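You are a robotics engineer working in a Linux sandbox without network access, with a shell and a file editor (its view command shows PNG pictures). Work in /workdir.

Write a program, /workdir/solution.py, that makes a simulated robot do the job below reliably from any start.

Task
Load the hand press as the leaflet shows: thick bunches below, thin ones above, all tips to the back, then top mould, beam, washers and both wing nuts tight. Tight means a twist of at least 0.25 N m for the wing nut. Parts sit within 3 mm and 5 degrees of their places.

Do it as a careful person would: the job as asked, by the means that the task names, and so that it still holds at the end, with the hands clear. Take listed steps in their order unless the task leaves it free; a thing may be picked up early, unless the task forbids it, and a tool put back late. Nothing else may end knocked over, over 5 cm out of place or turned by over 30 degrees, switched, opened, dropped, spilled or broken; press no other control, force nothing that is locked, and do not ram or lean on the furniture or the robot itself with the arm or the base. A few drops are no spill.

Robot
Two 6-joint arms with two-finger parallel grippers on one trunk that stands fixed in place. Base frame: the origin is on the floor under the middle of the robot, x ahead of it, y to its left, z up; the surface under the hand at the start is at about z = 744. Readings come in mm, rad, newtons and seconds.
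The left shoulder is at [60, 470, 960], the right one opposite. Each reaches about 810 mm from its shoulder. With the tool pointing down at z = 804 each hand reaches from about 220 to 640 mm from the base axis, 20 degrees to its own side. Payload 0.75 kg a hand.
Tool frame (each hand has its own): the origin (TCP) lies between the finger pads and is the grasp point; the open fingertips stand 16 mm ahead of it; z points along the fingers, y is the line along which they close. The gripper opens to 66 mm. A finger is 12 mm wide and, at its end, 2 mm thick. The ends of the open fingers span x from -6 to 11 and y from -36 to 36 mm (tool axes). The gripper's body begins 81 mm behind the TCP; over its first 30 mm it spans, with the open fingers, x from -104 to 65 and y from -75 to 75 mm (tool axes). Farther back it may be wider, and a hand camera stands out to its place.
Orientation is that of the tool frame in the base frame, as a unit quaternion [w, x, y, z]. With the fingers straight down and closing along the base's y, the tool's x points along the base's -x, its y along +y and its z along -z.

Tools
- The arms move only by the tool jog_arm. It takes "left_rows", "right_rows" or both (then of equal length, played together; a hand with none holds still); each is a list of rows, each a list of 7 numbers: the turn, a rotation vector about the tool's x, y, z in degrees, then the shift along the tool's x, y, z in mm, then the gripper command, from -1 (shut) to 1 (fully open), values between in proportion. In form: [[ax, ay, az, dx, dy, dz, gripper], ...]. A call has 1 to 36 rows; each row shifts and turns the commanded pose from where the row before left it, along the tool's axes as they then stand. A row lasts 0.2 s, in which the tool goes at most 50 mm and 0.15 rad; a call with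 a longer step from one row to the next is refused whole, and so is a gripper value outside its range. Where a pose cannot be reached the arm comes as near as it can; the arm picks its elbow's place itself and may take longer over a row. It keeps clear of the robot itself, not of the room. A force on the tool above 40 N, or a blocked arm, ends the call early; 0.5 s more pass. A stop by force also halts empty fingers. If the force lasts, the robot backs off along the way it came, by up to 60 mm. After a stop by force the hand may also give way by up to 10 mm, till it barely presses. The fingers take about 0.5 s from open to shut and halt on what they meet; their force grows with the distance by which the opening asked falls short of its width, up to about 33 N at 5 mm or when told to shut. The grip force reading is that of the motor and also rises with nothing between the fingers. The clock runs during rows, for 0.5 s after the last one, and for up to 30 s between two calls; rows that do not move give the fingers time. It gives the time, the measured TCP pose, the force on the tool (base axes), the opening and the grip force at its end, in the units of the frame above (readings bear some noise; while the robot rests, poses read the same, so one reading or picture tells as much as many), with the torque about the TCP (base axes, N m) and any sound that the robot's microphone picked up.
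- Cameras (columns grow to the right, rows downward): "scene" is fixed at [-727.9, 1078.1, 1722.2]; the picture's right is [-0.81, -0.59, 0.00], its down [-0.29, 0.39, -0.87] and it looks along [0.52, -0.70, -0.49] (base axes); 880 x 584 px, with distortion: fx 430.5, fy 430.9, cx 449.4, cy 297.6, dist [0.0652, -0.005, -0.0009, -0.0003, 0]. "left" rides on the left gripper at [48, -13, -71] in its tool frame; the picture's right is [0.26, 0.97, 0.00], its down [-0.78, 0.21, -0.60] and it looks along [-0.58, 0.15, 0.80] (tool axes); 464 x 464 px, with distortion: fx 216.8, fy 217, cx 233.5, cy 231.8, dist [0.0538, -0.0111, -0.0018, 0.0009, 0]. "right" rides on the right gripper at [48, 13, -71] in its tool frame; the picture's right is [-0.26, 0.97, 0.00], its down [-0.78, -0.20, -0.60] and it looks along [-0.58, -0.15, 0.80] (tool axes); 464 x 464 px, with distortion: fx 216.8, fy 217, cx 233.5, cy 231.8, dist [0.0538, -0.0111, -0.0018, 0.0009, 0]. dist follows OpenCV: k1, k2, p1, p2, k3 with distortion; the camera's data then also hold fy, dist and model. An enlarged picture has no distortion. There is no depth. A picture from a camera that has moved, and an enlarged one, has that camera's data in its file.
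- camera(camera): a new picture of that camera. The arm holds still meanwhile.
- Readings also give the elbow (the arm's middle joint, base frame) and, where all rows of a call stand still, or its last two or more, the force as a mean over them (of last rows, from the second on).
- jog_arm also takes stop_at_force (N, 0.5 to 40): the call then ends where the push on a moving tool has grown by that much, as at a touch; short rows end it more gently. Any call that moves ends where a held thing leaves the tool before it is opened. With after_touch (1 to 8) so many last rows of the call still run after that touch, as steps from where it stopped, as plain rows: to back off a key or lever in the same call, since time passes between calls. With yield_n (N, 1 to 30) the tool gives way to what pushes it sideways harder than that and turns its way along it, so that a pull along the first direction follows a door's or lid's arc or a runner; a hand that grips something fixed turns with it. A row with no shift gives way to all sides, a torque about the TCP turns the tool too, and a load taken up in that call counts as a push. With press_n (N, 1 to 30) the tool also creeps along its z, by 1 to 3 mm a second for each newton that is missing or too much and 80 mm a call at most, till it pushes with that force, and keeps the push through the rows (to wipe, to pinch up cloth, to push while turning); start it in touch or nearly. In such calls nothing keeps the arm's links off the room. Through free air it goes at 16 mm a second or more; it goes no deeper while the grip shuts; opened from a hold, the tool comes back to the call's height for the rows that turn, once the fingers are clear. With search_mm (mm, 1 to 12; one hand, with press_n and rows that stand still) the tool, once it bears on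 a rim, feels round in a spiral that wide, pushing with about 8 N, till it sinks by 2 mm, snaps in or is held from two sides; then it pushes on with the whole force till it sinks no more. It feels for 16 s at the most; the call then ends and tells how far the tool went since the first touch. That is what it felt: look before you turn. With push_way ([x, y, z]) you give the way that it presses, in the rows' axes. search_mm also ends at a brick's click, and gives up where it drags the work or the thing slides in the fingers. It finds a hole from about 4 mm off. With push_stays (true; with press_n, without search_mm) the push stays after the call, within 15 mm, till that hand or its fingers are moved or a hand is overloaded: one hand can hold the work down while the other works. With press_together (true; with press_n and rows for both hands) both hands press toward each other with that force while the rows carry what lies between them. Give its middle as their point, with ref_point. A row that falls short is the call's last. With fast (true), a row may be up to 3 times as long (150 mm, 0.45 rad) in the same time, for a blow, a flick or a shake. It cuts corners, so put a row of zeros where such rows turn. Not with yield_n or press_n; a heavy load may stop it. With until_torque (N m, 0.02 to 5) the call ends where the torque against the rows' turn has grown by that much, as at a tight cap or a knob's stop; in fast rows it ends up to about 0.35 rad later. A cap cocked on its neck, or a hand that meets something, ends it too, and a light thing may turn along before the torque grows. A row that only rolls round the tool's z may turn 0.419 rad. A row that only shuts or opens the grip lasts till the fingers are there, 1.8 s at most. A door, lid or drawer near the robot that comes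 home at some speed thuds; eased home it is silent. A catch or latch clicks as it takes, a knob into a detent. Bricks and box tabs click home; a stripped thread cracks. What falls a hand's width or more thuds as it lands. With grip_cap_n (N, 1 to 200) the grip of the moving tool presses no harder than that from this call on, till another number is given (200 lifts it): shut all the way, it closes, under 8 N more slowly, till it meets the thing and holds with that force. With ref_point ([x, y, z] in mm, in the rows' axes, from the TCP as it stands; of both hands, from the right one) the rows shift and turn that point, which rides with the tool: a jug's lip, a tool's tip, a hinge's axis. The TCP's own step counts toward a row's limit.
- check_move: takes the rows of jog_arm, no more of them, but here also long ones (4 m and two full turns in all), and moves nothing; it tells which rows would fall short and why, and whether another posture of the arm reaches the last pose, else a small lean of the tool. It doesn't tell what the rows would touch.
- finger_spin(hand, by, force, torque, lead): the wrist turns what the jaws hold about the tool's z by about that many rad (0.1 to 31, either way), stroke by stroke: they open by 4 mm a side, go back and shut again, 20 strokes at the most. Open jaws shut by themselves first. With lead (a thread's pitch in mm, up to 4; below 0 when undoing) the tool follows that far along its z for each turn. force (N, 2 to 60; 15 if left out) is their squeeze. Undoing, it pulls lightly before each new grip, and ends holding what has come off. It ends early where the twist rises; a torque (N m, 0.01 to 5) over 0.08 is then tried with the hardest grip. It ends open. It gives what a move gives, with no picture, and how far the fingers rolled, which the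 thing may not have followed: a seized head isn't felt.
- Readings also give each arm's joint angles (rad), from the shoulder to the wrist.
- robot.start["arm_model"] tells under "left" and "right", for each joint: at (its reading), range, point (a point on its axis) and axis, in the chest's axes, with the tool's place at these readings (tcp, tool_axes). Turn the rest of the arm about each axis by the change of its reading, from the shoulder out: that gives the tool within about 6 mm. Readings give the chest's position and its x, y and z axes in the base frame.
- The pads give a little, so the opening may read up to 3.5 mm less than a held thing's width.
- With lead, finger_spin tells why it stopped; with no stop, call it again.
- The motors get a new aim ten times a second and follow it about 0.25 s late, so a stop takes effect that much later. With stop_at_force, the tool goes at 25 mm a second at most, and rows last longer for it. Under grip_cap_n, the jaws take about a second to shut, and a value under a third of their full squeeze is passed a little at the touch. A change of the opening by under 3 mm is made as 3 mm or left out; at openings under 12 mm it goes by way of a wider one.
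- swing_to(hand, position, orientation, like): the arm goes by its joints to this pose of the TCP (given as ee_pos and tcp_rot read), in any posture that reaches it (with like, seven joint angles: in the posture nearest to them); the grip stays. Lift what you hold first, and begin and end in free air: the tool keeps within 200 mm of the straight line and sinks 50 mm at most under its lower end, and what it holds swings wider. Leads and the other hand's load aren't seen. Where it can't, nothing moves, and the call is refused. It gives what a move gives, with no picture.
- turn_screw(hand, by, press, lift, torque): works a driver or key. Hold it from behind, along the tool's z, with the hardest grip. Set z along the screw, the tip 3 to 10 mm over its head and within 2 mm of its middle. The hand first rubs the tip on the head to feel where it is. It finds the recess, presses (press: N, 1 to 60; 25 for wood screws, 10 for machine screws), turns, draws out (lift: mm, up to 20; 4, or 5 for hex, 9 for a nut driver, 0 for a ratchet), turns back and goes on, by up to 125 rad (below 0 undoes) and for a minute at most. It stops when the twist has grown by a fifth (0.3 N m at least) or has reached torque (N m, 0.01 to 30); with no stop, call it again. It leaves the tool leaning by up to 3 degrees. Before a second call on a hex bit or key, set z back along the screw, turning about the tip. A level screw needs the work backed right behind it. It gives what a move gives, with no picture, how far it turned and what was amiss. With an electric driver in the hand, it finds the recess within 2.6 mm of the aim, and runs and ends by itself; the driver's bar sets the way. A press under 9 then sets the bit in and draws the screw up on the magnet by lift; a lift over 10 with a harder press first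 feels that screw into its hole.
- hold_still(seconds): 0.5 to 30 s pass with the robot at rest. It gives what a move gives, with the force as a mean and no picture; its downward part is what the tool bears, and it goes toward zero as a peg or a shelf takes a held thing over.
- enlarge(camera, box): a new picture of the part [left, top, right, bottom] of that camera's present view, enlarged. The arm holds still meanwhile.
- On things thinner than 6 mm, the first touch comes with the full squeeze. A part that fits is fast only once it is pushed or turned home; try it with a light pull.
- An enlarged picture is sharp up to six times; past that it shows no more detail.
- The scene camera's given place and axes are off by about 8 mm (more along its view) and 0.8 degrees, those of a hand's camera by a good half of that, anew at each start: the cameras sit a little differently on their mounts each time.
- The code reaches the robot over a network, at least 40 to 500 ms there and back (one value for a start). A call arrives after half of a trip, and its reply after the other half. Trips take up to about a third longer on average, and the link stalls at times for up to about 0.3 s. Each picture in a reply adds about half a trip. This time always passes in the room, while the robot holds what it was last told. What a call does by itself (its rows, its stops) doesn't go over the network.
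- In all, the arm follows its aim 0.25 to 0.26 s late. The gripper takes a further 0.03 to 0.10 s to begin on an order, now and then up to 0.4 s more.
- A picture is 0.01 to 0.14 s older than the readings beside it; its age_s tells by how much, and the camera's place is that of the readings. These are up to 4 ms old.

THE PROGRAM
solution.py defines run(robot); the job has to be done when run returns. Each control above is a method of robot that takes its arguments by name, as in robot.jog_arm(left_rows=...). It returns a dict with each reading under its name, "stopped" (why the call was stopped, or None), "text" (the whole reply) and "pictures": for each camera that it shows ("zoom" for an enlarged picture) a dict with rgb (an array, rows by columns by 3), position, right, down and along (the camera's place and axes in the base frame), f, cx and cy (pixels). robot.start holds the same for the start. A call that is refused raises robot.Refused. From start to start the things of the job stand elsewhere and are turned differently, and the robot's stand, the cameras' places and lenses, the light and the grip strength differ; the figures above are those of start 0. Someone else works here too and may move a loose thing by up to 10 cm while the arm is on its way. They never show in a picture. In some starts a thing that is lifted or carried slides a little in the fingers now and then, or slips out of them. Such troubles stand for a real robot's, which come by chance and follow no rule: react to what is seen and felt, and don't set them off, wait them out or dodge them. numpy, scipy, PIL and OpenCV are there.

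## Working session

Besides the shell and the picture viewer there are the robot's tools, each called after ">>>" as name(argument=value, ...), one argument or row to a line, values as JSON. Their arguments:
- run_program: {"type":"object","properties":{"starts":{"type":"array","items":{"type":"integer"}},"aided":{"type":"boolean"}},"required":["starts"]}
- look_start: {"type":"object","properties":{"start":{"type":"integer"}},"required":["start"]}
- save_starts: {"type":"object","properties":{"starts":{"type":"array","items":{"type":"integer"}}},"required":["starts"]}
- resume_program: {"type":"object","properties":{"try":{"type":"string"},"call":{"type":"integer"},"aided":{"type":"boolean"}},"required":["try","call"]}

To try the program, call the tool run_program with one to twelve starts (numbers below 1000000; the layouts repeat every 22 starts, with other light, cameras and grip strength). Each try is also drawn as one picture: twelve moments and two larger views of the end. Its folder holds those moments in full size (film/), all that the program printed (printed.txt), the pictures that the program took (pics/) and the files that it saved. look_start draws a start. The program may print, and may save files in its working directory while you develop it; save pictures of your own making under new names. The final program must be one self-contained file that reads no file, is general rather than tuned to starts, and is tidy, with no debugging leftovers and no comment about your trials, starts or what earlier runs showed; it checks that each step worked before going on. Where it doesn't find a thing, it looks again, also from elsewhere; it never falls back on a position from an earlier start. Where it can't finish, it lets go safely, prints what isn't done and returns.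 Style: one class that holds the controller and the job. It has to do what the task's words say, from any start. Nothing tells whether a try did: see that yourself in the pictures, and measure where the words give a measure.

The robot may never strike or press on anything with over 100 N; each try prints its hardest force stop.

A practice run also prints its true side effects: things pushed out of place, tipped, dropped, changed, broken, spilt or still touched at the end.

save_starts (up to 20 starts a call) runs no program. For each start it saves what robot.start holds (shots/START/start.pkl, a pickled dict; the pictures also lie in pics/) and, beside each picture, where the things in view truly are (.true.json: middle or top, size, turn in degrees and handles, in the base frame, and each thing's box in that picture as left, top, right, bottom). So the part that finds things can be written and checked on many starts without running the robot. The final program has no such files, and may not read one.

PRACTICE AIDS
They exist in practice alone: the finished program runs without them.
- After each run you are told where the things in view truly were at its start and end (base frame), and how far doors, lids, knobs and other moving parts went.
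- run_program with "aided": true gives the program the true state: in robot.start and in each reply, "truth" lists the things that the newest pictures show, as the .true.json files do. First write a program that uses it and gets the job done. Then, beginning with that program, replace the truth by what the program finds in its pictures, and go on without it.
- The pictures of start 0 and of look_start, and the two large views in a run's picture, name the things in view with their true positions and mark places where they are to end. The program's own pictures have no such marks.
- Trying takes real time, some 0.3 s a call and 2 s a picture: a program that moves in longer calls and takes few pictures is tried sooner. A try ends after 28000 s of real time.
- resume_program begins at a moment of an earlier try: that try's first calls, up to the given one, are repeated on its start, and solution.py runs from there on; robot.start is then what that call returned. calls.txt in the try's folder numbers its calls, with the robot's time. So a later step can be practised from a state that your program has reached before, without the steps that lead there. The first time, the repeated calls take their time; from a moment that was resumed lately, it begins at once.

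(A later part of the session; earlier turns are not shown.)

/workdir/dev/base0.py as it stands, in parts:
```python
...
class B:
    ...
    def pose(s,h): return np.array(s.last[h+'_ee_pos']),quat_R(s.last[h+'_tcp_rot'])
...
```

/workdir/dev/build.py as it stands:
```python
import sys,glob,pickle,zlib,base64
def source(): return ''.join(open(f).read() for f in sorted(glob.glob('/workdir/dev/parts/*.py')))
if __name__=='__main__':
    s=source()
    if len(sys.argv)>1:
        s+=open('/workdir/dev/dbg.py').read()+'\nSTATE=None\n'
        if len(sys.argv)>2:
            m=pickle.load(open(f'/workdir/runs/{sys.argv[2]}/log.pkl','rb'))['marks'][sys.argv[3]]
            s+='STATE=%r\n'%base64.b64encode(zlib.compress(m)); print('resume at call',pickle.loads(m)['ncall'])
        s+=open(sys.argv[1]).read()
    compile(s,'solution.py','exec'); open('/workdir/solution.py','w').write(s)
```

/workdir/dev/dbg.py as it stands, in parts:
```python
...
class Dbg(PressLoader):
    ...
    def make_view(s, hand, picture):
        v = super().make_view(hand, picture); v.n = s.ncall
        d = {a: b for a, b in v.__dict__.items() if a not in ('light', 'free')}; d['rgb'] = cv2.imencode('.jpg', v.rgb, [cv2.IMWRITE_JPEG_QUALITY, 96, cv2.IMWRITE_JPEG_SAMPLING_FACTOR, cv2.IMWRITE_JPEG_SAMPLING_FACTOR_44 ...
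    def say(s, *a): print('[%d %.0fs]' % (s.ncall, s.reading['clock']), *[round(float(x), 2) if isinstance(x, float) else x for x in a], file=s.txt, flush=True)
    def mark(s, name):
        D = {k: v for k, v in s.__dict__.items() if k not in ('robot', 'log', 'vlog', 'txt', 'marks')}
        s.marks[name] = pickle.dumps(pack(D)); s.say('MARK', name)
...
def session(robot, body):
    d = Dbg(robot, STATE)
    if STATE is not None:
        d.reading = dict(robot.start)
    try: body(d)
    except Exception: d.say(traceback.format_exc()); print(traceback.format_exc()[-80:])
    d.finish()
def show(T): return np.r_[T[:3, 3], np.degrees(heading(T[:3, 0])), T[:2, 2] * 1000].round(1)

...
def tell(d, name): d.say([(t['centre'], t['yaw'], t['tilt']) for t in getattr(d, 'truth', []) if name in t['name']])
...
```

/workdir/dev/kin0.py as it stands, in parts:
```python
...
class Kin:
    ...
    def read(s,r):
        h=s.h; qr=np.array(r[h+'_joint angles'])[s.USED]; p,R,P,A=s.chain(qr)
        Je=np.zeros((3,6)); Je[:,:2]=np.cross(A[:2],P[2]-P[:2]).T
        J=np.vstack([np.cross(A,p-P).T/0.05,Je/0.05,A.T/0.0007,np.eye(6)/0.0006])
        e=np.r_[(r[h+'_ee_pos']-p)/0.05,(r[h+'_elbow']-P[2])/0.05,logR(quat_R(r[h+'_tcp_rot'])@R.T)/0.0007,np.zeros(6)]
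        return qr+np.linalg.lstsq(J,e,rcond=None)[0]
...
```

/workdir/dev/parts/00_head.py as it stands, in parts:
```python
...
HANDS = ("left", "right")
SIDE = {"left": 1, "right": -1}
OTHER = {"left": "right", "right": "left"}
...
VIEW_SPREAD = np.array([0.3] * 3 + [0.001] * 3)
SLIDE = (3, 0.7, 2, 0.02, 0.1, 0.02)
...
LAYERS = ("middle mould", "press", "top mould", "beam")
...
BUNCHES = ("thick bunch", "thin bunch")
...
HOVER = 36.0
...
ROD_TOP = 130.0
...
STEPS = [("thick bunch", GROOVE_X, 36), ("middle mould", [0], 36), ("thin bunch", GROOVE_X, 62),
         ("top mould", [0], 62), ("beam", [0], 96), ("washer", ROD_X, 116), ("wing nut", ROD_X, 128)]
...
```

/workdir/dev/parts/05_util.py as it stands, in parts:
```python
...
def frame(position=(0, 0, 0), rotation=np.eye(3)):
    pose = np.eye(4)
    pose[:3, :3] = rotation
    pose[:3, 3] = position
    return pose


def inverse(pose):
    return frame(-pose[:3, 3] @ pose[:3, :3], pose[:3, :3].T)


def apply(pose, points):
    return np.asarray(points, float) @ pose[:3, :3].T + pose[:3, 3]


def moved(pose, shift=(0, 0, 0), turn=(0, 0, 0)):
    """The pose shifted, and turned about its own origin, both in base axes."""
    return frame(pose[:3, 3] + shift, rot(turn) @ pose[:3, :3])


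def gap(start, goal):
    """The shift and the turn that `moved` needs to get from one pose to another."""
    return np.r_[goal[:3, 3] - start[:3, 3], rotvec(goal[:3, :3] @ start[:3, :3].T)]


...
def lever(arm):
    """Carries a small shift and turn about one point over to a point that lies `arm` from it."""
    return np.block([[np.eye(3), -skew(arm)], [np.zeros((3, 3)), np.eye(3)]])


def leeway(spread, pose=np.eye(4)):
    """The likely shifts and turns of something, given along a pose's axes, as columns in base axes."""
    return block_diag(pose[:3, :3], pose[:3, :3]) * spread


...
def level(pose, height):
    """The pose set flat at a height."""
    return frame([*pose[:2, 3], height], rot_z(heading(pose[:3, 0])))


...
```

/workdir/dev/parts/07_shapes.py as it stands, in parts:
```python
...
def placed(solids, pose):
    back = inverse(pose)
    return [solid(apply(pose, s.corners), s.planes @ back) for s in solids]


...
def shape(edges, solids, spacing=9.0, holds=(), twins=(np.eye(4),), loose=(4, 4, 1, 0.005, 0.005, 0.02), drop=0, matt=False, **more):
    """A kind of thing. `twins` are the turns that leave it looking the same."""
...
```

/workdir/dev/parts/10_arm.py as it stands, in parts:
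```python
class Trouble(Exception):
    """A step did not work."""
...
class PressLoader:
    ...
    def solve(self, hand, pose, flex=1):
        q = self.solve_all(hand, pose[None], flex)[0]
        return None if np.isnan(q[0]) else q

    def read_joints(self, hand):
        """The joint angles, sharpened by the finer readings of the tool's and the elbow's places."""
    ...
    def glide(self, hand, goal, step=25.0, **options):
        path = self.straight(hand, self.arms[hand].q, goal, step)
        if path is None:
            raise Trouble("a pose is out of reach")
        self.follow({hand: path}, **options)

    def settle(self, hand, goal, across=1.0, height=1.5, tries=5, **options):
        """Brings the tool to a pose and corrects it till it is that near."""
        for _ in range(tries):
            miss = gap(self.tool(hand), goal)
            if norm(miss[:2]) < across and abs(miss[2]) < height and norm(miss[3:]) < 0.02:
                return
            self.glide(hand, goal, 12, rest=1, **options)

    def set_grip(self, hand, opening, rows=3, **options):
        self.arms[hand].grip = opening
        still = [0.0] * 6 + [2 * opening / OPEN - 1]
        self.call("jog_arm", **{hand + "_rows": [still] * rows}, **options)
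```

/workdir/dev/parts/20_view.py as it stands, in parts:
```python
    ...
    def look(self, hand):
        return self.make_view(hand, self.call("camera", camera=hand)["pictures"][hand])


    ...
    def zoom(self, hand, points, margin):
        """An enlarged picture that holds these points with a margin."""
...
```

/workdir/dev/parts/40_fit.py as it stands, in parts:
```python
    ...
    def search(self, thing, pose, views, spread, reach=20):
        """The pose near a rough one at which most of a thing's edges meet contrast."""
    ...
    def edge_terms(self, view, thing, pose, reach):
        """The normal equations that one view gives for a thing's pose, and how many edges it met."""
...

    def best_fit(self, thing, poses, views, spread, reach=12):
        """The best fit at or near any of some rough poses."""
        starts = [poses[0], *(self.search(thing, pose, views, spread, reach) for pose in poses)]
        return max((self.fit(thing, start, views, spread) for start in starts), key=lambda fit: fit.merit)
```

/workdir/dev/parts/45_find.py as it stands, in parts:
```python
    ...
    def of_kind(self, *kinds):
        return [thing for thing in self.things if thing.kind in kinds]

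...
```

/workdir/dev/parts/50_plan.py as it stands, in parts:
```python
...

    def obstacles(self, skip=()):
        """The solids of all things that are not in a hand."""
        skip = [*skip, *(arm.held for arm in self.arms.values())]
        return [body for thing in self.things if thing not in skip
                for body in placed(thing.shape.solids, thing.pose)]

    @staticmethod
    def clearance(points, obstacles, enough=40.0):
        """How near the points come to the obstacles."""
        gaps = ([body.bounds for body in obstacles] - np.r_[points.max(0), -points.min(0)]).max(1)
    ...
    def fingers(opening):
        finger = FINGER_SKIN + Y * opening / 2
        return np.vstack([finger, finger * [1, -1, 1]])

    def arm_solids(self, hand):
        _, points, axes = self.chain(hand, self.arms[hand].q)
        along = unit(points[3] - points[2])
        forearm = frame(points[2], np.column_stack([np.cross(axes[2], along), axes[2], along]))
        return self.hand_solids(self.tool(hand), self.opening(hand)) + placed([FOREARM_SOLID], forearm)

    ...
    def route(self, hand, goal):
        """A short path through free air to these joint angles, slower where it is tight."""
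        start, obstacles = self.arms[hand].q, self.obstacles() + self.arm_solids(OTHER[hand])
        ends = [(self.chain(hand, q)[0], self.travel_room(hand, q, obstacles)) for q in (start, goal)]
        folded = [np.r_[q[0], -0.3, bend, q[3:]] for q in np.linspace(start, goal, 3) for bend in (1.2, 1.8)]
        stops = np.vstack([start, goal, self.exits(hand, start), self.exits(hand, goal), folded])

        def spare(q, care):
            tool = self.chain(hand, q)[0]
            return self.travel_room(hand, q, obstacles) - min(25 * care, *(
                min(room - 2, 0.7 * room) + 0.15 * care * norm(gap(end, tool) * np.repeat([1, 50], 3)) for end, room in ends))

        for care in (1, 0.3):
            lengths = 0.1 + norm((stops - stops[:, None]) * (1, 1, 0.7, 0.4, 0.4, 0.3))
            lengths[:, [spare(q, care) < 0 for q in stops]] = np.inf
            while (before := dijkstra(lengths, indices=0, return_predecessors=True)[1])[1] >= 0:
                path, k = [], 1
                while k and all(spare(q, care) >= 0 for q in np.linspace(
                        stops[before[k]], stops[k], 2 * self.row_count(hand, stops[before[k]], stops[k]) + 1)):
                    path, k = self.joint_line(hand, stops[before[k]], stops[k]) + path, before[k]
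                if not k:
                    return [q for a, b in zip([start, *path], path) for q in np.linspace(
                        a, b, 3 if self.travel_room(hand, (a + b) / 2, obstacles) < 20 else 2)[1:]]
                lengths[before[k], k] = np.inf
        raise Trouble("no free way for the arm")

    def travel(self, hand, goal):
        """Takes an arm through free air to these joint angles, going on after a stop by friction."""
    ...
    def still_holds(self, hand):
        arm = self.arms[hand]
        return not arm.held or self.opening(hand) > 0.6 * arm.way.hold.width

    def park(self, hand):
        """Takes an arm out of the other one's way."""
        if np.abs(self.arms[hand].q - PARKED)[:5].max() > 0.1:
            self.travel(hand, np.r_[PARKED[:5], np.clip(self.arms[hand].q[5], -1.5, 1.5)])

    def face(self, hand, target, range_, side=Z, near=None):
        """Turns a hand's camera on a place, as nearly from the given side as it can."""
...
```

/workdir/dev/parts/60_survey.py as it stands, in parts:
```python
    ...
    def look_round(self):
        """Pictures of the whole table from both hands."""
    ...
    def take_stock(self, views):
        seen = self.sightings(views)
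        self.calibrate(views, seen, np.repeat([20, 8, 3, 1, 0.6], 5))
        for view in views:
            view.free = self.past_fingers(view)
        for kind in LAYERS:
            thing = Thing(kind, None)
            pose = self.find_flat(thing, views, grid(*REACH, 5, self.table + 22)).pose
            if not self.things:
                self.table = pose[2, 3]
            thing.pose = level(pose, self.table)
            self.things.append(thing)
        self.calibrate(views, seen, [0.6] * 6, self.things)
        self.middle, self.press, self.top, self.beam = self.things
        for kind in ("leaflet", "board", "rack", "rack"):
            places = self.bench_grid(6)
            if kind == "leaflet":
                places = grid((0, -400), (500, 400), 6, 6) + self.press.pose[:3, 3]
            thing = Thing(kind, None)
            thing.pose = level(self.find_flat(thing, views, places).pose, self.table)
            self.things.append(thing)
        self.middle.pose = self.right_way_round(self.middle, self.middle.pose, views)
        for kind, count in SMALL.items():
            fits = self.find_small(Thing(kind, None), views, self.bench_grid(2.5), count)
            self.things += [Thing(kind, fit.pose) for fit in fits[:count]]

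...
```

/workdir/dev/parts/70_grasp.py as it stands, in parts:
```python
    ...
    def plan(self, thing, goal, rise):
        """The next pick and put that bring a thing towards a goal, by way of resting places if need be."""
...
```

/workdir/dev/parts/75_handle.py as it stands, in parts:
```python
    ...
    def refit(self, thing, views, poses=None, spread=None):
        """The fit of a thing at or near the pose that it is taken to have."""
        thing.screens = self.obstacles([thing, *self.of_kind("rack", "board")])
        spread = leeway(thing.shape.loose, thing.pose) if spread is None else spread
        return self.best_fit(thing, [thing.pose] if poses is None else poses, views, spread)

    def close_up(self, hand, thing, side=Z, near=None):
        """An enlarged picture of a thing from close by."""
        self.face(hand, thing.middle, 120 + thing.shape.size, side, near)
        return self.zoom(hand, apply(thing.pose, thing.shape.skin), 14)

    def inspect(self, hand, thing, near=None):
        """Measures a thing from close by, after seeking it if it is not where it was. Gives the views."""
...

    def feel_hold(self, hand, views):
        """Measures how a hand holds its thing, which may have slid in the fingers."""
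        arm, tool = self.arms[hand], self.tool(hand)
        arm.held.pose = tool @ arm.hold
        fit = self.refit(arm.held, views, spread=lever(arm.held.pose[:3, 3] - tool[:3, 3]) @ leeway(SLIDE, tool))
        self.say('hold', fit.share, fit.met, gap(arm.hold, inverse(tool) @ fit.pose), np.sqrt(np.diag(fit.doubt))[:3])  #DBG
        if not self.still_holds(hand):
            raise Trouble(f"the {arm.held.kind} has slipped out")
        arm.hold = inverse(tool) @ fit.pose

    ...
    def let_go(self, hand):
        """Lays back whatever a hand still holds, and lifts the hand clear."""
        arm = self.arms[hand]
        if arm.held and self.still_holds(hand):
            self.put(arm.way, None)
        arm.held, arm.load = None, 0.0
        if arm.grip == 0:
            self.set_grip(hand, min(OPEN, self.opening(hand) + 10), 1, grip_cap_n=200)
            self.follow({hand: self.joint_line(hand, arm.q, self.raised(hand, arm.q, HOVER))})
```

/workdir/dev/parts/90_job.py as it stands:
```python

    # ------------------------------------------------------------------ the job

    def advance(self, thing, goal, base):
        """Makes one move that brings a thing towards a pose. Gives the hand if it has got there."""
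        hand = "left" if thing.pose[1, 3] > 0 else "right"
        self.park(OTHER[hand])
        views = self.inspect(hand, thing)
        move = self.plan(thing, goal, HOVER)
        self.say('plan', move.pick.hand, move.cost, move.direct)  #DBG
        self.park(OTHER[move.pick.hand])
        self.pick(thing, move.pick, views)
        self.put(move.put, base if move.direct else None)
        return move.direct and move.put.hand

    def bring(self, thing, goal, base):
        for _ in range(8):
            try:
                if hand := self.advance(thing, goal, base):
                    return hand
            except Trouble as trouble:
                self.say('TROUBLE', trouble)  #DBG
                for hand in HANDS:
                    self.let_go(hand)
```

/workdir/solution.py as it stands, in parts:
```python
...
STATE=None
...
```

```bash
cd /workdir/dev; cat > ed.py <<'E'
def sub(f,a,b,n=1):
    p='/workdir/dev/'+(f if f.endswith('.py') else __import__('glob').glob('parts/'+f+'*',root_dir='/workdir/dev')[0]); s=open(p).read()
    assert s.count(a)>=1 and (n==0 or s.count(a)==n),(f,a[:60],s.count(a)); open(p,'w').write(s.replace(a,b))
def method(f,name,new):
    """replace a method (or top-level function) by new text"""
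    import re,glob
    p=glob.glob('/workdir/dev/parts/'+f+'*')[0]; s=open(p).read()
    m=re.search(r'^( *)(@\w+\n *)?def %s\(.*?(?=^\n+\1\S|^\n+\S|\Z)'%name,s,re.S|re.M); assert m,name
    open(p,'w').write(s[:m.start()]+(new.strip('\n')+'\n' if new else '')+s[m.end()+(0 if new else 1):])
E
python3 - <<'E'
from ed import *
sub('10','''            for hand in HANDS:
                self.arms[hand].q = self.read_joints(hand)
''','''            for hand, arm in self.arms.items():
                arm.q = self.read_joints(hand)
                if arm.held:
                    arm.held.pose = self.tool(hand) @ arm.hold
''')
method('50','obstacles','''
    def obstacles(self, skip=()):
        return [body for thing in self.things if thing not in skip
                for body in placed(thing.shape.solids, thing.pose)]

    def surroundings(self, hand):
        """All that an arm has to keep clear of."""
        return self.obstacles([self.arms[hand].held]) + self.arm_solids(OTHER[hand])
''')
sub('50','self.obstacles() + self.arm_solids(OTHER[hand])','self.surroundings(hand)',2)
sub('40','''    def best_fit(''','''    def anchor(self, view):
        """Lines a view up on the press and what is stacked on it. Gives the correction of its pose."""
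        spread, start, state = 4 * VIEW_SPREAD, view.pose, np.zeros(6)
        stack = [thing for thing in self.of_kind(*LAYERS) if thing.done]
        for thing in stack:
            thing.screens = self.obstacles([thing])
        for reach in (3, 2, 1, 1):
            stiff, pull = np.diag(spread ** -2), -state / spread ** 2
            for thing in stack:
                terms = self.edge_terms(view, thing, thing.pose, reach)
                link = -lever(thing.pose[:3, 3] - start[:3, 3])
                stiff, pull = stiff + link.T @ terms.stiff @ link, pull + link.T @ terms.pull
            state += np.linalg.solve(stiff, pull)
            view.pose = moved(start, *np.split(state, 2))
        return view.pose @ inverse(start)

    def best_fit(''')
sub('60','''self.beam = self.things
''','''self.beam = self.things
        self.press.done = True
''')
method('75','feel_hold','''
    def feel_hold(self, hand):
        """Measures where a hand holds its thing, which may have slid in the fingers."""
        arm, view, tool = self.arms[hand], self.look(hand), self.tool(hand)
        if not self.still_holds(hand):
            raise Trouble(f"the {arm.held.kind} has slipped out")
        fit = self.refit(arm.held, [view], spread=lever(arm.held.pose[:3, 3] - tool[:3, 3]) @ leeway(SLIDE, tool))
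        self.say('hold', fit.share, fit.met, mm(gap(arm.hold, inverse(tool) @ fit.pose)), mm(np.sqrt(np.diag(fit.doubt))))  #DBG
        arm.held.pose = self.anchor(view) @ fit.pose
        self.say('  anchor', mm(gap(fit.pose, arm.held.pose)))  #DBG
        arm.hold = inverse(tool) @ arm.held.pose

    def watch_hold(self, hand):
        """Measures with the other hand's camera where a hand holds its thing over the press."""
        arm = self.arms[hand]
        view = self.zoom(OTHER[hand], apply(arm.held.pose, arm.held.shape.skin), 25)
        a = self.anchor(view)
        fit = self.refit(arm.held, [view], spread=leeway((1, 1, 1, 0.01, 0.01, 0.01)))
        self.say('watch', fit.share, fit.met, mm(gap(arm.held.pose, fit.pose)), mm(np.sqrt(np.diag(fit.doubt))), 'anchor', gap(fit.pose, a @ fit.pose)[:3])  #DBG
        arm.held.pose, arm.hold = fit.pose, inverse(self.tool(hand)) @ fit.pose

    def thread(self, way):
        """Brings the holes of a held thing over the rods and slides it down them."""
        hand, arm = way.hand, self.arms[way.hand]
        top = level(way.pose, self.table + ROD_TOP)
        for side in ((-1, -0.4 * SIDE[hand], 0.6), (-0.3, -SIDE[hand], 0.6)):
            self.face(OTHER[hand], top[:3, 3], 150 + arm.held.shape.size, side)
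            self.settle(hand, moved(top, 6 * Z) @ inverse(arm.hold), 1, 2)
            self.watch_hold(hand)
        for _ in range(5):
            self.settle(hand, moved(top, 2.5 * Z) @ inverse(arm.hold), 0.5, 1.2)
            self.say('over', mm(gap(top, arm.held.pose)))  #DBG
            self.glide(hand, moved(top, -10 * Z) @ inverse(arm.hold), 2.5, free=False, rest=1)
            self.say('tried', mm(gap(top, arm.held.pose)))  #DBG
            self.watch_hold(hand)
            if apply(arm.held.pose, arm.held.shape.skin * (1, 1, 0))[:, 2].max() < top[2, 3] - 3:
                return self.glide(hand, moved(way.pose, -2 * Z) @ inverse(arm.hold), 5, free=False, rest=1)
            self.glide(hand, moved(top, 8 * Z) @ inverse(arm.hold), 5, free=False)
            self.feel_hold(hand)
            self.watch_hold(hand)
        raise Trouble(f"the {arm.held.kind} does not go onto the rods")
''')
method('75','put','''
    def put(self, way, threaded=False):
        hand, arm = way.hand, self.arms[way.hand]
        self.travel(hand, way.over)
        self.feel_hold(hand)
        if threaded:
            self.thread(way)
        else:
            tool = moved(way.pose @ inverse(arm.hold), (way.drop + 0.5) * Z)
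            self.settle(hand, moved(tool, 8 * Z), 1.5, 4)
            self.settle(hand, tool, 0.7, 1, 4)
        self.say('at put', way.drop, mm(gap(way.pose, arm.held.pose)), np.degrees(np.arcsin(self.tool(hand)[2, :2])))  #DBG
        arm.held.pose, arm.held, arm.load = way.pose, None, 0.0
        self.set_grip(hand, way.hold.wide, 1, grip_cap_n=200)
        self.glide(hand, moved(self.tool(hand), (HOVER - way.drop) * Z), 12)
''')
sub('75','self.put(arm.way, None)','self.put(arm.way)')
open('parts/90_job.py','w').write('''
    # ------------------------------------------------------------------ the job

    def advance(self, thing, goal):
        """Makes one move that brings a thing towards a pose. Gives the hand if it has got there."""
        threaded = thing.kind not in BUNCHES
        rise = max(HOVER, self.table + ROD_TOP + 15 - goal[2, 3]) if threaded else HOVER
        pick = self.plan(thing, goal, rise).pick
        self.park(OTHER[pick.hand])
        views = self.inspect(pick.hand, thing, pick.over)
        move = self.plan(thing, goal, rise)
        self.say('plan', move.pick.hand, move.cost, move.direct)  #DBG
        self.park(OTHER[move.pick.hand])
        self.pick(thing, move.pick, views)
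        self.put(move.put, threaded and move.direct)
        return move.direct and move.put.hand

    def bring(self, thing, goal):
        for _ in range(5):
            try:
                if hand := self.advance(thing, goal):
                    return hand
            except Trouble as trouble:
                self.say('TROUBLE', trouble)  #DBG
                for hand in HANDS:
                    self.let_go(hand)
''')
sub('dbg.py','def show(T)','def mm(g): return (g * np.repeat([1, 1000], 3)).round(1)\ndef show(T)')
sub('off.py','def show(T)','def mm(g): return (g * np.repeat([1, 1000], 3)).round(1)\nPressLoader.say=lambda s,*a:None\ndef show(T)')
E
cat > t8.py <<'E'
def body(d):
    if STATE is None:
        V=[d.make_view(h,d.robot.start['pictures'][h]) for h in HANDS]+d.look_round(); d.take_stock(V); d.mark('surveyed')
    for kind,xs,z in STEPS[:-1]:
        if kind in BUNCHES: continue
        for x,th in zip(xs,d.of_kind(kind)):
            d.mark(kind+str(x)); goal=d.press.pose@frame((x,0,z))
            h=d.bring(th,goal)
            if not h: return
            d.park(OTHER[h]); v=d.close_up(h,th,(-1,0,1)); d.anchor(v); f=d.refit(th,[v]); th.done=True
            d.say('RESULT',f.share,mm(gap(goal,f.pose))); tell(d,kind)
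def run(robot): session(robot,body)
E
python3 build.py t8.py
```

```text
(no output)
```

>>> run_program(
  starts=[4,9,1],
  aided=true,
)

```text
start 4: the program ran to its end; ended at 122 s after 58 calls; force stops 3, the hardest at 53 N; side effects: none; picture: runs/020_start4/film.png
truly, at the start (base frame, mm): middle mould middle [345.0, 57.0, 749.0], turned -84.0 degrees; top mould middle [542.0, 510.0, 752.0], turned -84.0 degrees; press beam middle [382.0, 485.0, 745.0], turned -87.0 degrees; thick bunch middle [558.0, -164.0, 754.0], turned 6.0 degrees; thick bunch middle [570.0, -103.0, 746.0], turned 174.0 degrees; thick bunch middle [604.0, -417.0, 746.0], turned -158.0 degrees; thick bunch middle [569.0, -272.0, 754.0], turned 6.0 degrees; thick bunch middle [573.0, -308.0, 754.0], turned 6.0 degrees; thick bunch middle [577.0, -343.0, 754.0], turned -174.0 degrees; thin bunch middle [393.0, -470.0, 744.0], turned -46.0 degrees; thin bunch middle [364.0, -217.0, 752.0], turned 2.0 degrees; thin bunch middle [365.0, -253.0, 752.0], turned 2.0 degrees; thin bunch middle [366.0, -289.0, 752.0], turned -178.0 degrees; thin bunch middle [394.0, -127.0, 744.0], turned 176.0 degrees; thin bunch middle [368.0, -361.0, 752.0], turned 2.0 degrees; press washer middle [294.0, 384.0, 753.0], turned -85.0 degrees
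truly, at the end (base frame, mm): middle mould middle [543.0, 81.0, 785.0], turned -84.0 degrees; top mould middle [542.0, 510.0, 752.0], turned -84.0 degrees; press beam middle [382.0, 485.0, 745.0], turned -87.0 degrees; thick bunch middle [558.0, -164.0, 754.0], turned 6.0 degrees; thick bunch middle [570.0, -103.0, 746.0], turned 174.0 degrees; thick bunch middle [604.0, -417.0, 746.0], turned -158.0 degrees; thick bunch middle [569.0, -272.0, 754.0], turned 6.0 degrees; thick bunch middle [573.0, -308.0, 754.0], turned 6.0 degrees; thick bunch middle [577.0, -343.0, 754.0], turned -174.0 degrees; thin bunch middle [393.0, -470.0, 744.0], turned -46.0 degrees; thin bunch middle [364.0, -217.0, 752.0], turned 2.0 degrees; thin bunch middle [365.0, -253.0, 752.0], turned 2.0 degrees; thin bunch middle [366.0, -289.0, 752.0], turned -178.0 degrees; thin bunch middle [394.0, -127.0, 744.0], turned 176.0 degrees; thin bunch middle [368.0, -361.0, 752.0], turned 2.0 degrees; press washer middle [294.0, 384.0, 753.0], turned -85.0 degrees
e readings are from after the stop); the commanded pose is now the measured one

start 9: the program ran to its end; ended at 804 s after 508 calls; force stops 0; side effects: none; picture: runs/020_start9/film.png
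truly, at the start (base frame, mm): middle mould middle [291.0, 47.0, 745.0], turned -86.0 degrees; top mould middle [555.0, 501.0, 749.0], turned -76.0 degrees; press beam middle [350.0, 441.0, 742.0], turned -89.0 degrees; thick bunch middle [693.0, -247.0, 742.0], turned 96.0 degrees; thick bunch middle [472.0, -128.0, 742.0], turned 19.0 degrees; thick bunch middle [558.0, -461.0, 742.0], turned 17.0 degrees; thick bunch middle [492.0, -294.0, 750.0], turned 4.0 degrees; thick bunch middle [495.0, -330.0, 750.0], turned 4.0 degrees; thick bunch middle [497.0, -366.0, 750.0], turned -176.0 degrees; thin bunch middle [337.0, -147.0, 740.0], turned 4.0 degrees; thin bunch middle [329.0, -233.0, 748.0], turned 3.0 degrees; thin bunch middle [331.0, -269.0, 748.0], turned 3.0 degrees; thin bunch middle [333.0, -305.0, 748.0], turned -177.0 degrees; thin bunch middle [335.0, -340.0, 748.0], turned 3.0 degrees; thin bunch middle [313.0, -498.0, 740.0], turned 176.0 degrees; press washer middle [283.0, 336.0, 750.0], turned -84.0 degrees
truly, at the end (base frame, mm): middle mould middle [481.0, 58.0, 781.0], turned -87.0 degrees; top mould middle [481.0, 58.0, 811.0], turned -86.0 degrees; press beam middle [480.0, 57.0, 846.0], turned -86.0 degrees; thick bunch middle [693.0, -247.0, 742.0], turned 96.0 degrees; thick bunch middle [472.0, -128.0, 742.0], turned 19.0 degrees; thick bunch middle [558.0, -461.0, 742.0], turned 17.0 degrees; thick bunch middle [492.0, -294.0, 750.0], turned 4.0 degrees; thick bunch middle [495.0, -330.0, 750.0], turned 4.0 degrees; thick bunch middle [497.0, -366.0, 750.0], turned -176.0 degrees; thin bunch middle [337.0, -147.0, 740.0], turned 4.0 degrees; thin bunch middle [329.0, -233.0, 748.0], turned 3.0 degrees; thin bunch middle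 [331.0, -269.0, 748.0], turned 3.0 degrees; thin bunch middle [333.0, -305.0, 748.0], turned -177.0 degrees; thin bunch middle [335.0, -340.0, 748.0], turned 3.0 degrees; thin bunch middle [313.0, -498.0, 740.0], turned 176.0 degrees; press washer middle [491.0, -78.0, 863.0], turned 25.0 degrees

start 1: the program ran to its end; ended at 433 s after 219 calls; force stops 4, the hardest at 40 N; side effects: none; picture: runs/020_start1/film.png
truly, at the start (base frame, mm): middle mould middle [374.0, 61.0, 744.0], turned -91.0 degrees; top mould middle [644.0, 465.0, 748.0], turned 96.0 degrees; press beam middle [461.0, 433.0, 741.0], turned -91.0 degrees; thick bunch middle [599.0, -142.0, 741.0], turned 4.0 degrees; thick bunch middle [550.0, -229.0, 749.0], turned -4.0 degrees; thick bunch middle [548.0, -265.0, 749.0], turned 176.0 degrees; thick bunch middle [627.0, -468.0, 741.0], turned 155.0 degrees; thick bunch middle [543.0, -337.0, 749.0], turned -4.0 degrees; thick bunch middle [247.0, -346.0, 741.0], turned -107.0 degrees; thin bunch middle [356.0, -144.0, 739.0], turned 177.0 degrees; thin bunch middle [332.0, -216.0, 747.0], turned -8.0 degrees; thin bunch middle [418.0, -454.0, 739.0], turned 24.0 degrees; thin bunch middle [366.0, -290.0, 747.0], turned 176.0 degrees; thin bunch middle [363.0, -326.0, 747.0], turned -4.0 degrees; thin bunch middle [361.0, -362.0, 747.0], turned -4.0 degrees; press washer middle [368.0, 381.0, 748.0], turned -93.0 degrees
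truly, at the end (base frame, mm): middle mould middle [577.0, 51.0, 780.0], turned -94.0 degrees; top mould middle [577.0, 50.0, 810.0], turned -94.0 degrees; press beam middle [578.0, 50.0, 837.0], turned -94.0 degrees; thick bunch middle [599.0, -142.0, 741.0], turned 4.0 degrees; thick bunch middle [550.0, -229.0, 749.0], turned -4.0 degrees; thick bunch middle [548.0, -265.0, 749.0], turned 176.0 degrees; thick bunch middle [627.0, -468.0, 741.0], turned 155.0 degrees; thick bunch middle [543.0, -337.0, 749.0], turned -4.0 degrees; thick bunch middle [247.0, -346.0, 741.0], turned -107.0 degrees; thin bunch middle [356.0, -144.0, 739.0], turned 177.0 degrees; thin bunch middle [332.0, -216.0, 747.0], turned -8.0 degrees; thin bunch middle [418.0, -454.0, 739.0], turned 24.0 degrees; thin bunch middle [366.0, -290.0, 747.0], turned 176.0 degrees; thin bunch middle [363.0, -326.0, 747.0], turned -4.0 degrees; thin bunch middle [361.0, -362.0, 747.0], turned -4.0 degrees; press washer middle [388.0, 363.0, 745.0], turned -130.0 degrees
```

```bash
cd /workdir/dev; cat > lg <<'E'
#!/bin/bash
# lg run [grep pattern] : compact log
grep -E "${2:-.}" /workdir/runs/$1/log.txt | sed -E 's/ +/ /g; s/\[ /[/g; s/ \]/]/g; s/\. / /g; s/\.\]/]/g; s/ [0-9]+s\]/]/; s/-0 /0 /g' | cut -c1-${W:-150}
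E
chmod +x lg; ./lg 020_start4 | head -32; ./lg 020_start1
```

```text
[32] MARK surveyed
[32] MARK middle mould0
[35] inspect middle mould 0.96 191 [-0.11 -0.2 0.43]
[35] plan left 15.28 True
[37] hover 0.91 121 [0.29 -0.04 -0.16] [20.85 0.01]
[41] at grasp [-0.59 0.29 -1.23 0 0 0]
[42] shut 17.1 32.7
[45] hold 0.81 65 [0.7 -0.1 -0.6 5 3.1 -0.9] [0.4 0.3 0.3 2.4 4.9 2.6]
[45] anchor [0 0 0 0 0 -0]
[48] watch 0.94 162 [-0.1 0.3 -0.1 -1.7 3.9 -2.3] [0.5 0.4 0.4 1.7 1.9 2.1] anchor [-0.11 0.29 0.67]
[50] watch 0.94 213 [-0.1 -0.1 0.1 -0.6 -0.9 0.2] [0.4 0.4 0.4 1.4 1.6 1.3] anchor [-0.24 0.22 0.61]
[53] over [0.4 -0.3 3.6 -1.8 -2.8 0.9]
[54] tried [0.4 -1.3 -7.8 -0.2 -1.4 0.7]
[55] watch 0.94 211 [-0.1 0.3 -0.2 -0.7 3.1 0.4] [0.4 0.4 0.4 1.4 1.6 1.3] anchor [-0.21 0.08 0.61]
[56] STOPPED stopped in row 15 (left hand): the force on the tool passed its limit at 53 N (the readings are from after the stop); the commanded pose 
[56] ODD {'stops so far': '1, the hardest at 53 N'}
[56] TROUBLE stopped in row 15 (left hand): the force on the tool passed its limit at 53 N (the readings are from after the stop); the commanded pose 
[57] STOPPED stopped in row 3 (left hand): the force on the tool passed its limit at 40 N (the readings are from after the stop); the commanded pose i
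[57] ODD {'stops so far': '2, the hardest at 53 N'}
[58] STOPPED stopped in row 3 (left hand): the force on the tool passed its limit at 40 N (the readings are from after the stop); the commanded pose i
[58] ODD {'stops so far': '3, the hardest at 53 N'}
[58] Traceback (most recent call last):
 File "solution.py", line 1542, in bring
 if hand := self.advance(thing, goal):
 ~~~~~~~~~~~~^^^^^^^^^^^^^
 File "solution.py", line 1536, in advance
 self.put(move.put, threaded and move.direct)
 ~~~~~~~~^^^^^^^^^^^^^^^^^^^^^^^^^^^^^^^^^^^^
 File "solution.py", line 1503, in put
 self.thread(way)
 ~~~~~~~~~~~^^^^^
 File "solution.py", line 1492, in thread
[32] MARK surveyed
[32] MARK middle mould0
[35] inspect middle mould 0.96 201 [0.3 -0.17 0.1]
[35] plan left 16.29 True
[37] hover 0.91 115 [0.14 -0.08 -0.3] [42 0.22]
[39] at grasp [0.31 1.06 0.95 0 0 0]
[40] shut 17.2 33.0
[43] hold 0.87 90 [0.2 0.1 0.4 2.9 -2.8 -1.6] [0.3 0.3 0.3 1.7 3.6 1.9]
[43] anchor [0 0 0 0 0 0]
[47] watch 0.93 136 [-0.3 0 -0.2 -0.1 2.4 -2.8] [0.5 0.4 0.4 2 2.2 2.3] anchor [-0.15 -0.16 -0.21]
[49] watch 0.95 192 [-0.1 0.3 -0.3 -0.3 0.3 1.1] [0.4 0.4 0.4 1.3 1.7 1.2] anchor [-0.09 -0.19 -0.49]
[53] over [-0.3 -0.2 2.9 -2.8 2.2 4.5]
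[54] tried [-0.4 0.2 -11.5 0.6 -0.1 2.4]
[55] watch 0.93 188 [-0.1 0 0.4 -0.5 -0.4 0.2] [0.4 0.4 0.4 1.4 1.8 1.2] anchor [-0.28 -0.16 -0.17]
[56] at put 0 [-0.5 0.7 0 7 2.8 4.1] [42.09 -0.39]
[61] RESULT 0.96 [-0.4 0.4 0.5 -1.8 -0.5 -0.3]
[61] [([577.0, 51.0, 780.0], -94.0, 0)]
[61] MARK top mould0
[63] inspect top mould 1.0 185 [-0.31 0.53 0.73]
[63] plan left 31.18 False
[65] hover 0.95 76 [0.7 -0.18 -0.24] [-7.13 -0.31]
[67] at grasp [0.8 0.71 -0.34 0 0 0]
[68] shut 25.7 32.9
[69] STOPPED stopped in row 5 (left hand): the force on the tool passed its limit at 40 N (the readings are from after the stop); the commanded pose i
[69] ODD {'stops so far': '1, the hardest at 40 N'}
[69] TROUBLE stopped in row 5 (left hand): the force on the tool passed its limit at 40 N (the readings are from after the stop); the commanded pose i
[70] ODD {'stops so far': '1, the hardest at 40 N'}
[71] hold 0.94 30 [-0.6 -0.3 0 -2 6.3 -1.8] [0.8 0.3 0.3 2.6 7.1 2.9]
[71] anchor [0 0 0 0 0 0]
[72] ODD {'stops so far': '1, the hardest at 40 N'}
[73] ODD {'stops so far': '1, the hardest at 40 N'}
[74] ODD {'stops so far': '1, the hardest at 40 N'}
[74] at put 0 [0 -0.6 0.1 2.2 -0.1 -2.1] [-7.41 -0.04]
[75] ODD {'stops so far': '1, the hardest at 40 N'}
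[76] ODD {'stops so far': '1, the hardest at 40 N'}
[77] ODD {'stops so far': '1, the hardest at 40 N'}
[78] inspect top mould 1.0 185 [1.7 -0.07 2.52]
[78] plan left 31.19 False
[79] ODD {'stops so far': '1, the hardest at 40 N'}
[80] hover 0.96 79 [-2.2 -0.36 -1.85] [-6.87 -0.07]
[81] ODD {'stops so far': '1, the hardest at 40 N'}
[82] ODD {'stops so far': '1, the hardest at 40 N'}
[83] ODD {'stops so far': '1, the hardest at 40 N'}
[83] at grasp [-0.03 0.3 0.1 0 0 0]
[84] ODD {'stops so far': '1, the hardest at 40 N'}
[84] shut 25.7 32.8
[85] ODD {'stops so far': '1, the hardest at 40 N'}
[86] STOPPED stopped in row 3 (left hand): the force on the tool passed its limit at 40 N (the readings are from after the stop); the commanded pose i
[86] ODD {'stops so far': '2, the hardest at 40 N'}
[87] STOPPED stopped in row 3 (left hand): the force on the tool passed its limit at 40 N (the readings are from after the stop); the commanded pose i
[87] ODD {'stops so far': '3, the hardest at 40 N'}
[88] STOPPED stopped in row 3 (left hand): the force on the tool passed its limit at 40 N (the readings are from after the stop); the commanded pose i
[88] ODD {'stops so far': '4, the hardest at 40 N'}
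[89] ODD {'stops so far': '4, the hardest at 40 N'}
[90] ODD {'stops so far': '4, the hardest at 40 N'}
[91] hold 0.97 33 [0.1 -0.3 3.6 4.8 -4.7 0.2] [0.7 0.3 0.3 2.2 7 3]
[91] anchor [0 0 0 0 0 0]
[92] ODD {'stops so far': '4, the hardest at 40 N'}
[93] ODD {'stops so far': '4, the hardest at 40 N'}
[93] at put 0 [0.3 0.5 0.2 2.4 -1.2 3] [-6.67 0.13]
[94] ODD {'stops so far': '4, the hardest at 40 N'}
[95] ODD {'stops so far': '4, the hardest at 40 N'}
[96] ODD {'stops so far': '4, the hardest at 40 N'}
[97] inspect top mould 1.0 187 [0.79 0.08 0.22]
[97] plan left 15.99 True
[98] ODD {'stops so far': '4, the hardest at 40 N'}
[99] hover 1.0 97 [0.43 0.11 -0.37] [41.96 0.05]
[100] ODD {'stops so far': '4, the hardest at 40 N'}
[101] ODD {'stops so far': '4, the hardest at 40 N'}
[102] ODD {'stops so far': '4, the hardest at 40 N'}
[102] at grasp [-0.23 -0.1 -0.35 0 0 -0.01]
[103] ODD {'stops so far': '4, the hardest at 40 N'}
[103] shut 25.7 33.0
[104] ODD {'stops so far': '4, the hardest at 40 N'}
[105] ODD {'stops so far': '4, the hardest at 40 N'}
[106] hold 0.95 59 [0.1 0 0.6 5.6 -0.9 -2.8] [0.4 0.3 0.3 1.7 4.2 1.8]
[106] anchor [0 0 0 0 0 0]
[107] ODD {'stops so far': '4, the hardest at 40 N'}
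[108] ODD {'stops so far': '4, the hardest at 40 N'}
[109] ODD {'stops so far': '4, the hardest at 40 N'}
[110] watch 0.95 88 [0 -0.3 -0.6 -4.8 -2.8 -0.7] [0.5 0.4 0.5 2.4 2.6 2.5] anchor [0.26 -0.33 -0.31]
[111] ODD {'stops so far': '4, the hardest at 40 N'}
[112] ODD {'stops so far': '4, the hardest at 40 N'}
[113] watch 0.95 121 [-0.7 0 0 -0.5 -1.3 -1.3] [0.4 0.4 0.4 1.6 2.2 1.4] anchor [0.13 -0.3 -0.04]
[114] ODD {'stops so far': '4, the hardest at 40 N'}
[115] ODD {'stops so far': '4, the hardest at 40 N'}
[116] ODD {'stops so far': '4, the hardest at 40 N'}
[117] ODD {'stops so far': '4, the hardest at 40 N'}
[118] ODD {'stops so far': '4, the hardest at 40 N'}
[118] over [1.2 0.1 4.3 2.6 -3.5 3.3]
[119] ODD {'stops so far': '4, the hardest at 40 N'}
[119] tried [-0.2 -1.1 -9.8 1.4 0.4 -4.3]
[120] watch 0.94 119 [0.1 0.2 -0.1 -0.5 -0.5 1] [0.4 0.4 0.4 1.6 2.3 1.4] anchor [0.06 -0.24 -0.13]
[121] ODD {'stops so far': '4, the hardest at 40 N'}
[121] at put 0 [0.4 -0.6 -0.7 -3.1 0 -0.2] [41.78 0]
[122] ODD {'stops so far': '4, the hardest at 40 N'}
[123] ODD {'stops so far': '4, the hardest at 40 N'}
[124] ODD {'stops so far': '4, the hardest at 40 N'}
[125] ODD {'stops so far': '4, the hardest at 40 N'}
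[126] RESULT 0.92 [0.2 -0.4 0.4 -2.3 -0.4 0.5]
[126] [([577.0, 50.0, 810.0], -94.0, 0)]
[126] MARK beam0
[127] ODD {'stops so far': '4, the hardest at 40 N'}
[128] ODD {'stops so far': '4, the hardest at 40 N'}
[129] inspect beam 1.0 67 [0.02 0.85 -1.43]
[129] plan left 25.87 True
[130] ODD {'stops so far': '4, the hardest at 40 N'}
[131] hover 0.89 56 [0.27 0.25 -0.09] [41.92 0]
[132] ODD {'stops so far': '4, the hardest at 40 N'}
[133] ODD {'stops so far': '4, the hardest at 40 N'}
[133] at grasp [0.39 0.31 0.68 0 0 0]
[134] ODD {'stops so far': '4, the hardest at 40 N'}
[134] shut 37.4 33.4
[135] ODD {'stops so far': '4, the hardest at 40 N'}
[136] ODD {'stops so far': '4, the hardest at 40 N'}
[137] hold 1.0 27 [-0.2 0.2 -1.8 -11.6 -9 -4.2] [0.5 2.4 0.5 6.1 19.9 1.9]
[137] anchor [-0.7 0.4 0.1 -0.9 0.4 0.6]
[138] ODD {'stops so far': '4, the hardest at 40 N'}
[139] ODD {'stops so far': '4, the hardest at 40 N'}
[140] watch 0.97 56 [0 -2.2 1 -6 -16 1.5] [0.8 0.4 0.5 3.8 4.9 6.7] anchor [-0.33 0.17 0.49]
[141] ODD {'stops so far': '4, the hardest at 40 N'}
[142] ODD {'stops so far': '4, the hardest at 40 N'}
[143] ODD {'stops so far': '4, the hardest at 40 N'}
[144] watch 0.92 73 [0.3 1.2 -1.1 6.7 14.6 2.4] [0.5 0.6 0.5 1.9 7.7 1.4] anchor [0.15 0.35 0.37]
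[145] ODD {'stops so far': '4, the hardest at 40 N'}
[146] ODD {'stops so far': '4, the hardest at 40 N'}
[147] ODD {'stops so far': '4, the hardest at 40 N'}
[148] ODD {'stops so far': '4, the hardest at 40 N'}
[148] over [0.3 -0.2 2.8 -1.5 -0.7 4.5]
[149] ODD {'stops so far': '4, the hardest at 40 N'}
[149] tried [-0.5 1.2 -10.8 0.7 2.3 3.8]
[150] watch 0.9 72 [0.1 0.2 -0.4 6.4 5.4 0.1] [0.5 0.6 0.5 1.9 7.9 1.4] anchor [0.04 0.13 0.44]
[151] ODD {'stops so far': '4, the hardest at 40 N'}
[151] at put 0 [0.7 0.7 -0.5 -2 1 7] [42.96 -0.88]
[152] ODD {'stops so far': '4, the hardest at 40 N'}
[153] ODD {'stops so far': '4, the hardest at 40 N'}
[154] ODD {'stops so far': '4, the hardest at 40 N'}
[155] ODD {'stops so far': '4, the hardest at 40 N'}
[156] RESULT 0.97 [0.3 -1 -0.3 -0.4 2.1 -3138.8]
[156] [([577.0, 49.0, 837.0], -93.0, 0)]
[156] MARK washer-131.0
[157] ODD {'stops so far': '4, the hardest at 40 N'}
[158] inspect washer 1.0 37 [0.75 0.44 0.03]
[158] plan left 18.9 True
[159] ODD {'stops so far': '4, the hardest at 40 N'}
[160] ODD {'stops so far': '4, the hardest at 40 N'}
[161] hover 1.0 27 [-0.77 -0.87 0.27] [-13.93 -0.19]
[162] ODD {'stops so far': '4, the hardest at 40 N'}
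[163] ODD {'stops so far': '4, the hardest at 40 N'}
[164] ODD {'stops so far': '4, the hardest at 40 N'}
[164] at grasp [-0.32 0.1 -0.18 0 0.01 0]
[165] ODD {'stops so far': '4, the hardest at 40 N'}
[165] shut 28.8 32.8
[166] ODD {'stops so far': '4, the hardest at 40 N'}
[167] ODD {'stops so far': '4, the hardest at 40 N'}
[168] hold 1.0 17 [-0.3 -0.2 0.1 0.6 7.3 -0.4] [0.4 1.3 1.4 30.2 16.2 20]
[168] anchor [0 0.6 -0.6 -4.3 2.8 -2.8]
[169] ODD {'stops so far': '4, the hardest at 40 N'}
[170] ODD {'stops so far': '4, the hardest at 40 N'}
[171] ODD {'stops so far': '4, the hardest at 40 N'}
[172] ODD {'stops so far': '4, the hardest at 40 N'}
[173] watch 0.22 2 [0.9 0.9 -0.1 21.6 -19.7 13.8] [0.9 0.5 0.5 10 9.9 10] anchor [-0.03 0.46 0.31]
[174] ODD {'stops so far': '4, the hardest at 40 N'}
[175] ODD {'stops so far': '4, the hardest at 40 N'}
[176] watch 1.0 22 [-0.9 -0.1 -0.3 0.1 3.4 -0] [0.4 0.7 0.6 7.8 8.3 10] anchor [0.6 -0.79 0.88]
[177] ODD {'stops so far': '4, the hardest at 40 N'}
[178] ODD {'stops so far': '4, the hardest at 40 N'}
[179] ODD {'stops so far': '4, the hardest at 40 N'}
[180] ODD {'stops so far': '4, the hardest at 40 N'}
[181] ODD {'stops so far': '4, the hardest at 40 N'}
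[181] over [-1.2 1.1 0.8 4 6.2 1]
[182] ODD {'stops so far': '4, the hardest at 40 N'}
[182] tried [-0.1 1.4 -8.6 -0.3 3.9 0.8]
[183] watch 1.0 17 [-0.2 0.6 0.7 1.9 1.2 -0] [0.4 0.7 0.7 9.4 8.7 10] anchor [0.42 0.26 1.52]
[184] ODD {'stops so far': '4, the hardest at 40 N'}
[184] at put 0 [0.6 2 1.1 0.7 0.8 3.7] [-15.4 -0.82]
[185] ODD {'stops so far': '4, the hardest at 40 N'}
[186] ODD {'stops so far': '4, the hardest at 40 N'}
[187] ODD {'stops so far': '4, the hardest at 40 N'}
[188] ODD {'stops so far': '4, the hardest at 40 N'}
[189] RESULT 0.82 [0.1 -0.2 0.1 25.1 9.3 172.7]
[189] [([368.0, 381.0, 748.0], -93.0, 0), ([585.0, 180.0, 848.0], -37.0, 0)]
[189] MARK washer131.0
[190] ODD {'stops so far': '4, the hardest at 40 N'}
[191] inspect washer 1.0 35 [0.2 -0.06 0.51]
[191] plan left 48.0 True
[192] ODD {'stops so far': '4, the hardest at 40 N'}
[193] hover 0.96 25 [0.56 -0.43 0.17] [-60.71 1.23]
[194] ODD {'stops so far': '4, the hardest at 40 N'}
[195] ODD {'stops so far': '4, the hardest at 40 N'}
[195] at grasp [0.87 -0.16 0.73 0 0 0]
[196] ODD {'stops so far': '4, the hardest at 40 N'}
[196] shut 26.8 32.8
[197] STOPPED stopped in row 3 (left hand): the held thing left the tool; the commanded pose is now the measured one
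[197] ODD {'stops so far': '4, the hardest at 40 N'}
[197] TROUBLE stopped in row 3 (left hand): the held thing left the tool; the commanded pose is now the measured one
[198] ODD {'stops so far': '4, the hardest at 40 N'}
[199] ODD {'stops so far': '4, the hardest at 40 N'}
[200] ODD {'stops so far': '4, the hardest at 40 N'}
[201] inspect washer 0.09 3 [-6.6 -4.44 -0.47]
[202] ODD {'stops so far': '4, the hardest at 40 N'}
[204] ODD {'stops so far': '4, the hardest at 40 N'}
[205] inspect washer 1.0 36 [-0.73 -0.47 4.49]
[205] plan left 54.15 True
[206] ODD {'stops so far': '4, the hardest at 40 N'}
[207] hover 0.15 4 [-0.74 -0.64 -1.06] [-60.82 2.2]
[207] TROUBLE the washer has moved
[208] ODD {'stops so far': '4, the hardest at 40 N'}
[209] inspect washer 1.0 33 [0.18 0.38 0.58]
[209] plan left 51.24 True
[210] ODD {'stops so far': '4, the hardest at 40 N'}
[211] hover 0.15 4 [-0.91 -0.18 -1.58] [-57.95 2.78]
[211] TROUBLE the washer has moved
[212] ODD {'stops so far': '4, the hardest at 40 N'}
[213] inspect washer 1.0 28 [0.13 0.39 0.88]
[213] plan left 50.43 True
[214] ODD {'stops so far': '4, the hardest at 40 N'}
[215] hover 0.04 1 [0.23 -1.02 1.02] [-54.82 -2.09]
[215] TROUBLE the washer has moved
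[216] ODD {'stops so far': '4, the hardest at 40 N'}
[217] inspect washer 1.0 28 [-0.47 -0.67 1.05]
[217] plan left 50.06 True
[218] ODD {'stops so far': '4, the hardest at 40 N'}
[219] hover 0.31 8 [0.67 0.36 0.91] [-51.64 -0.61]
[219] TROUBLE the washer has moved
```

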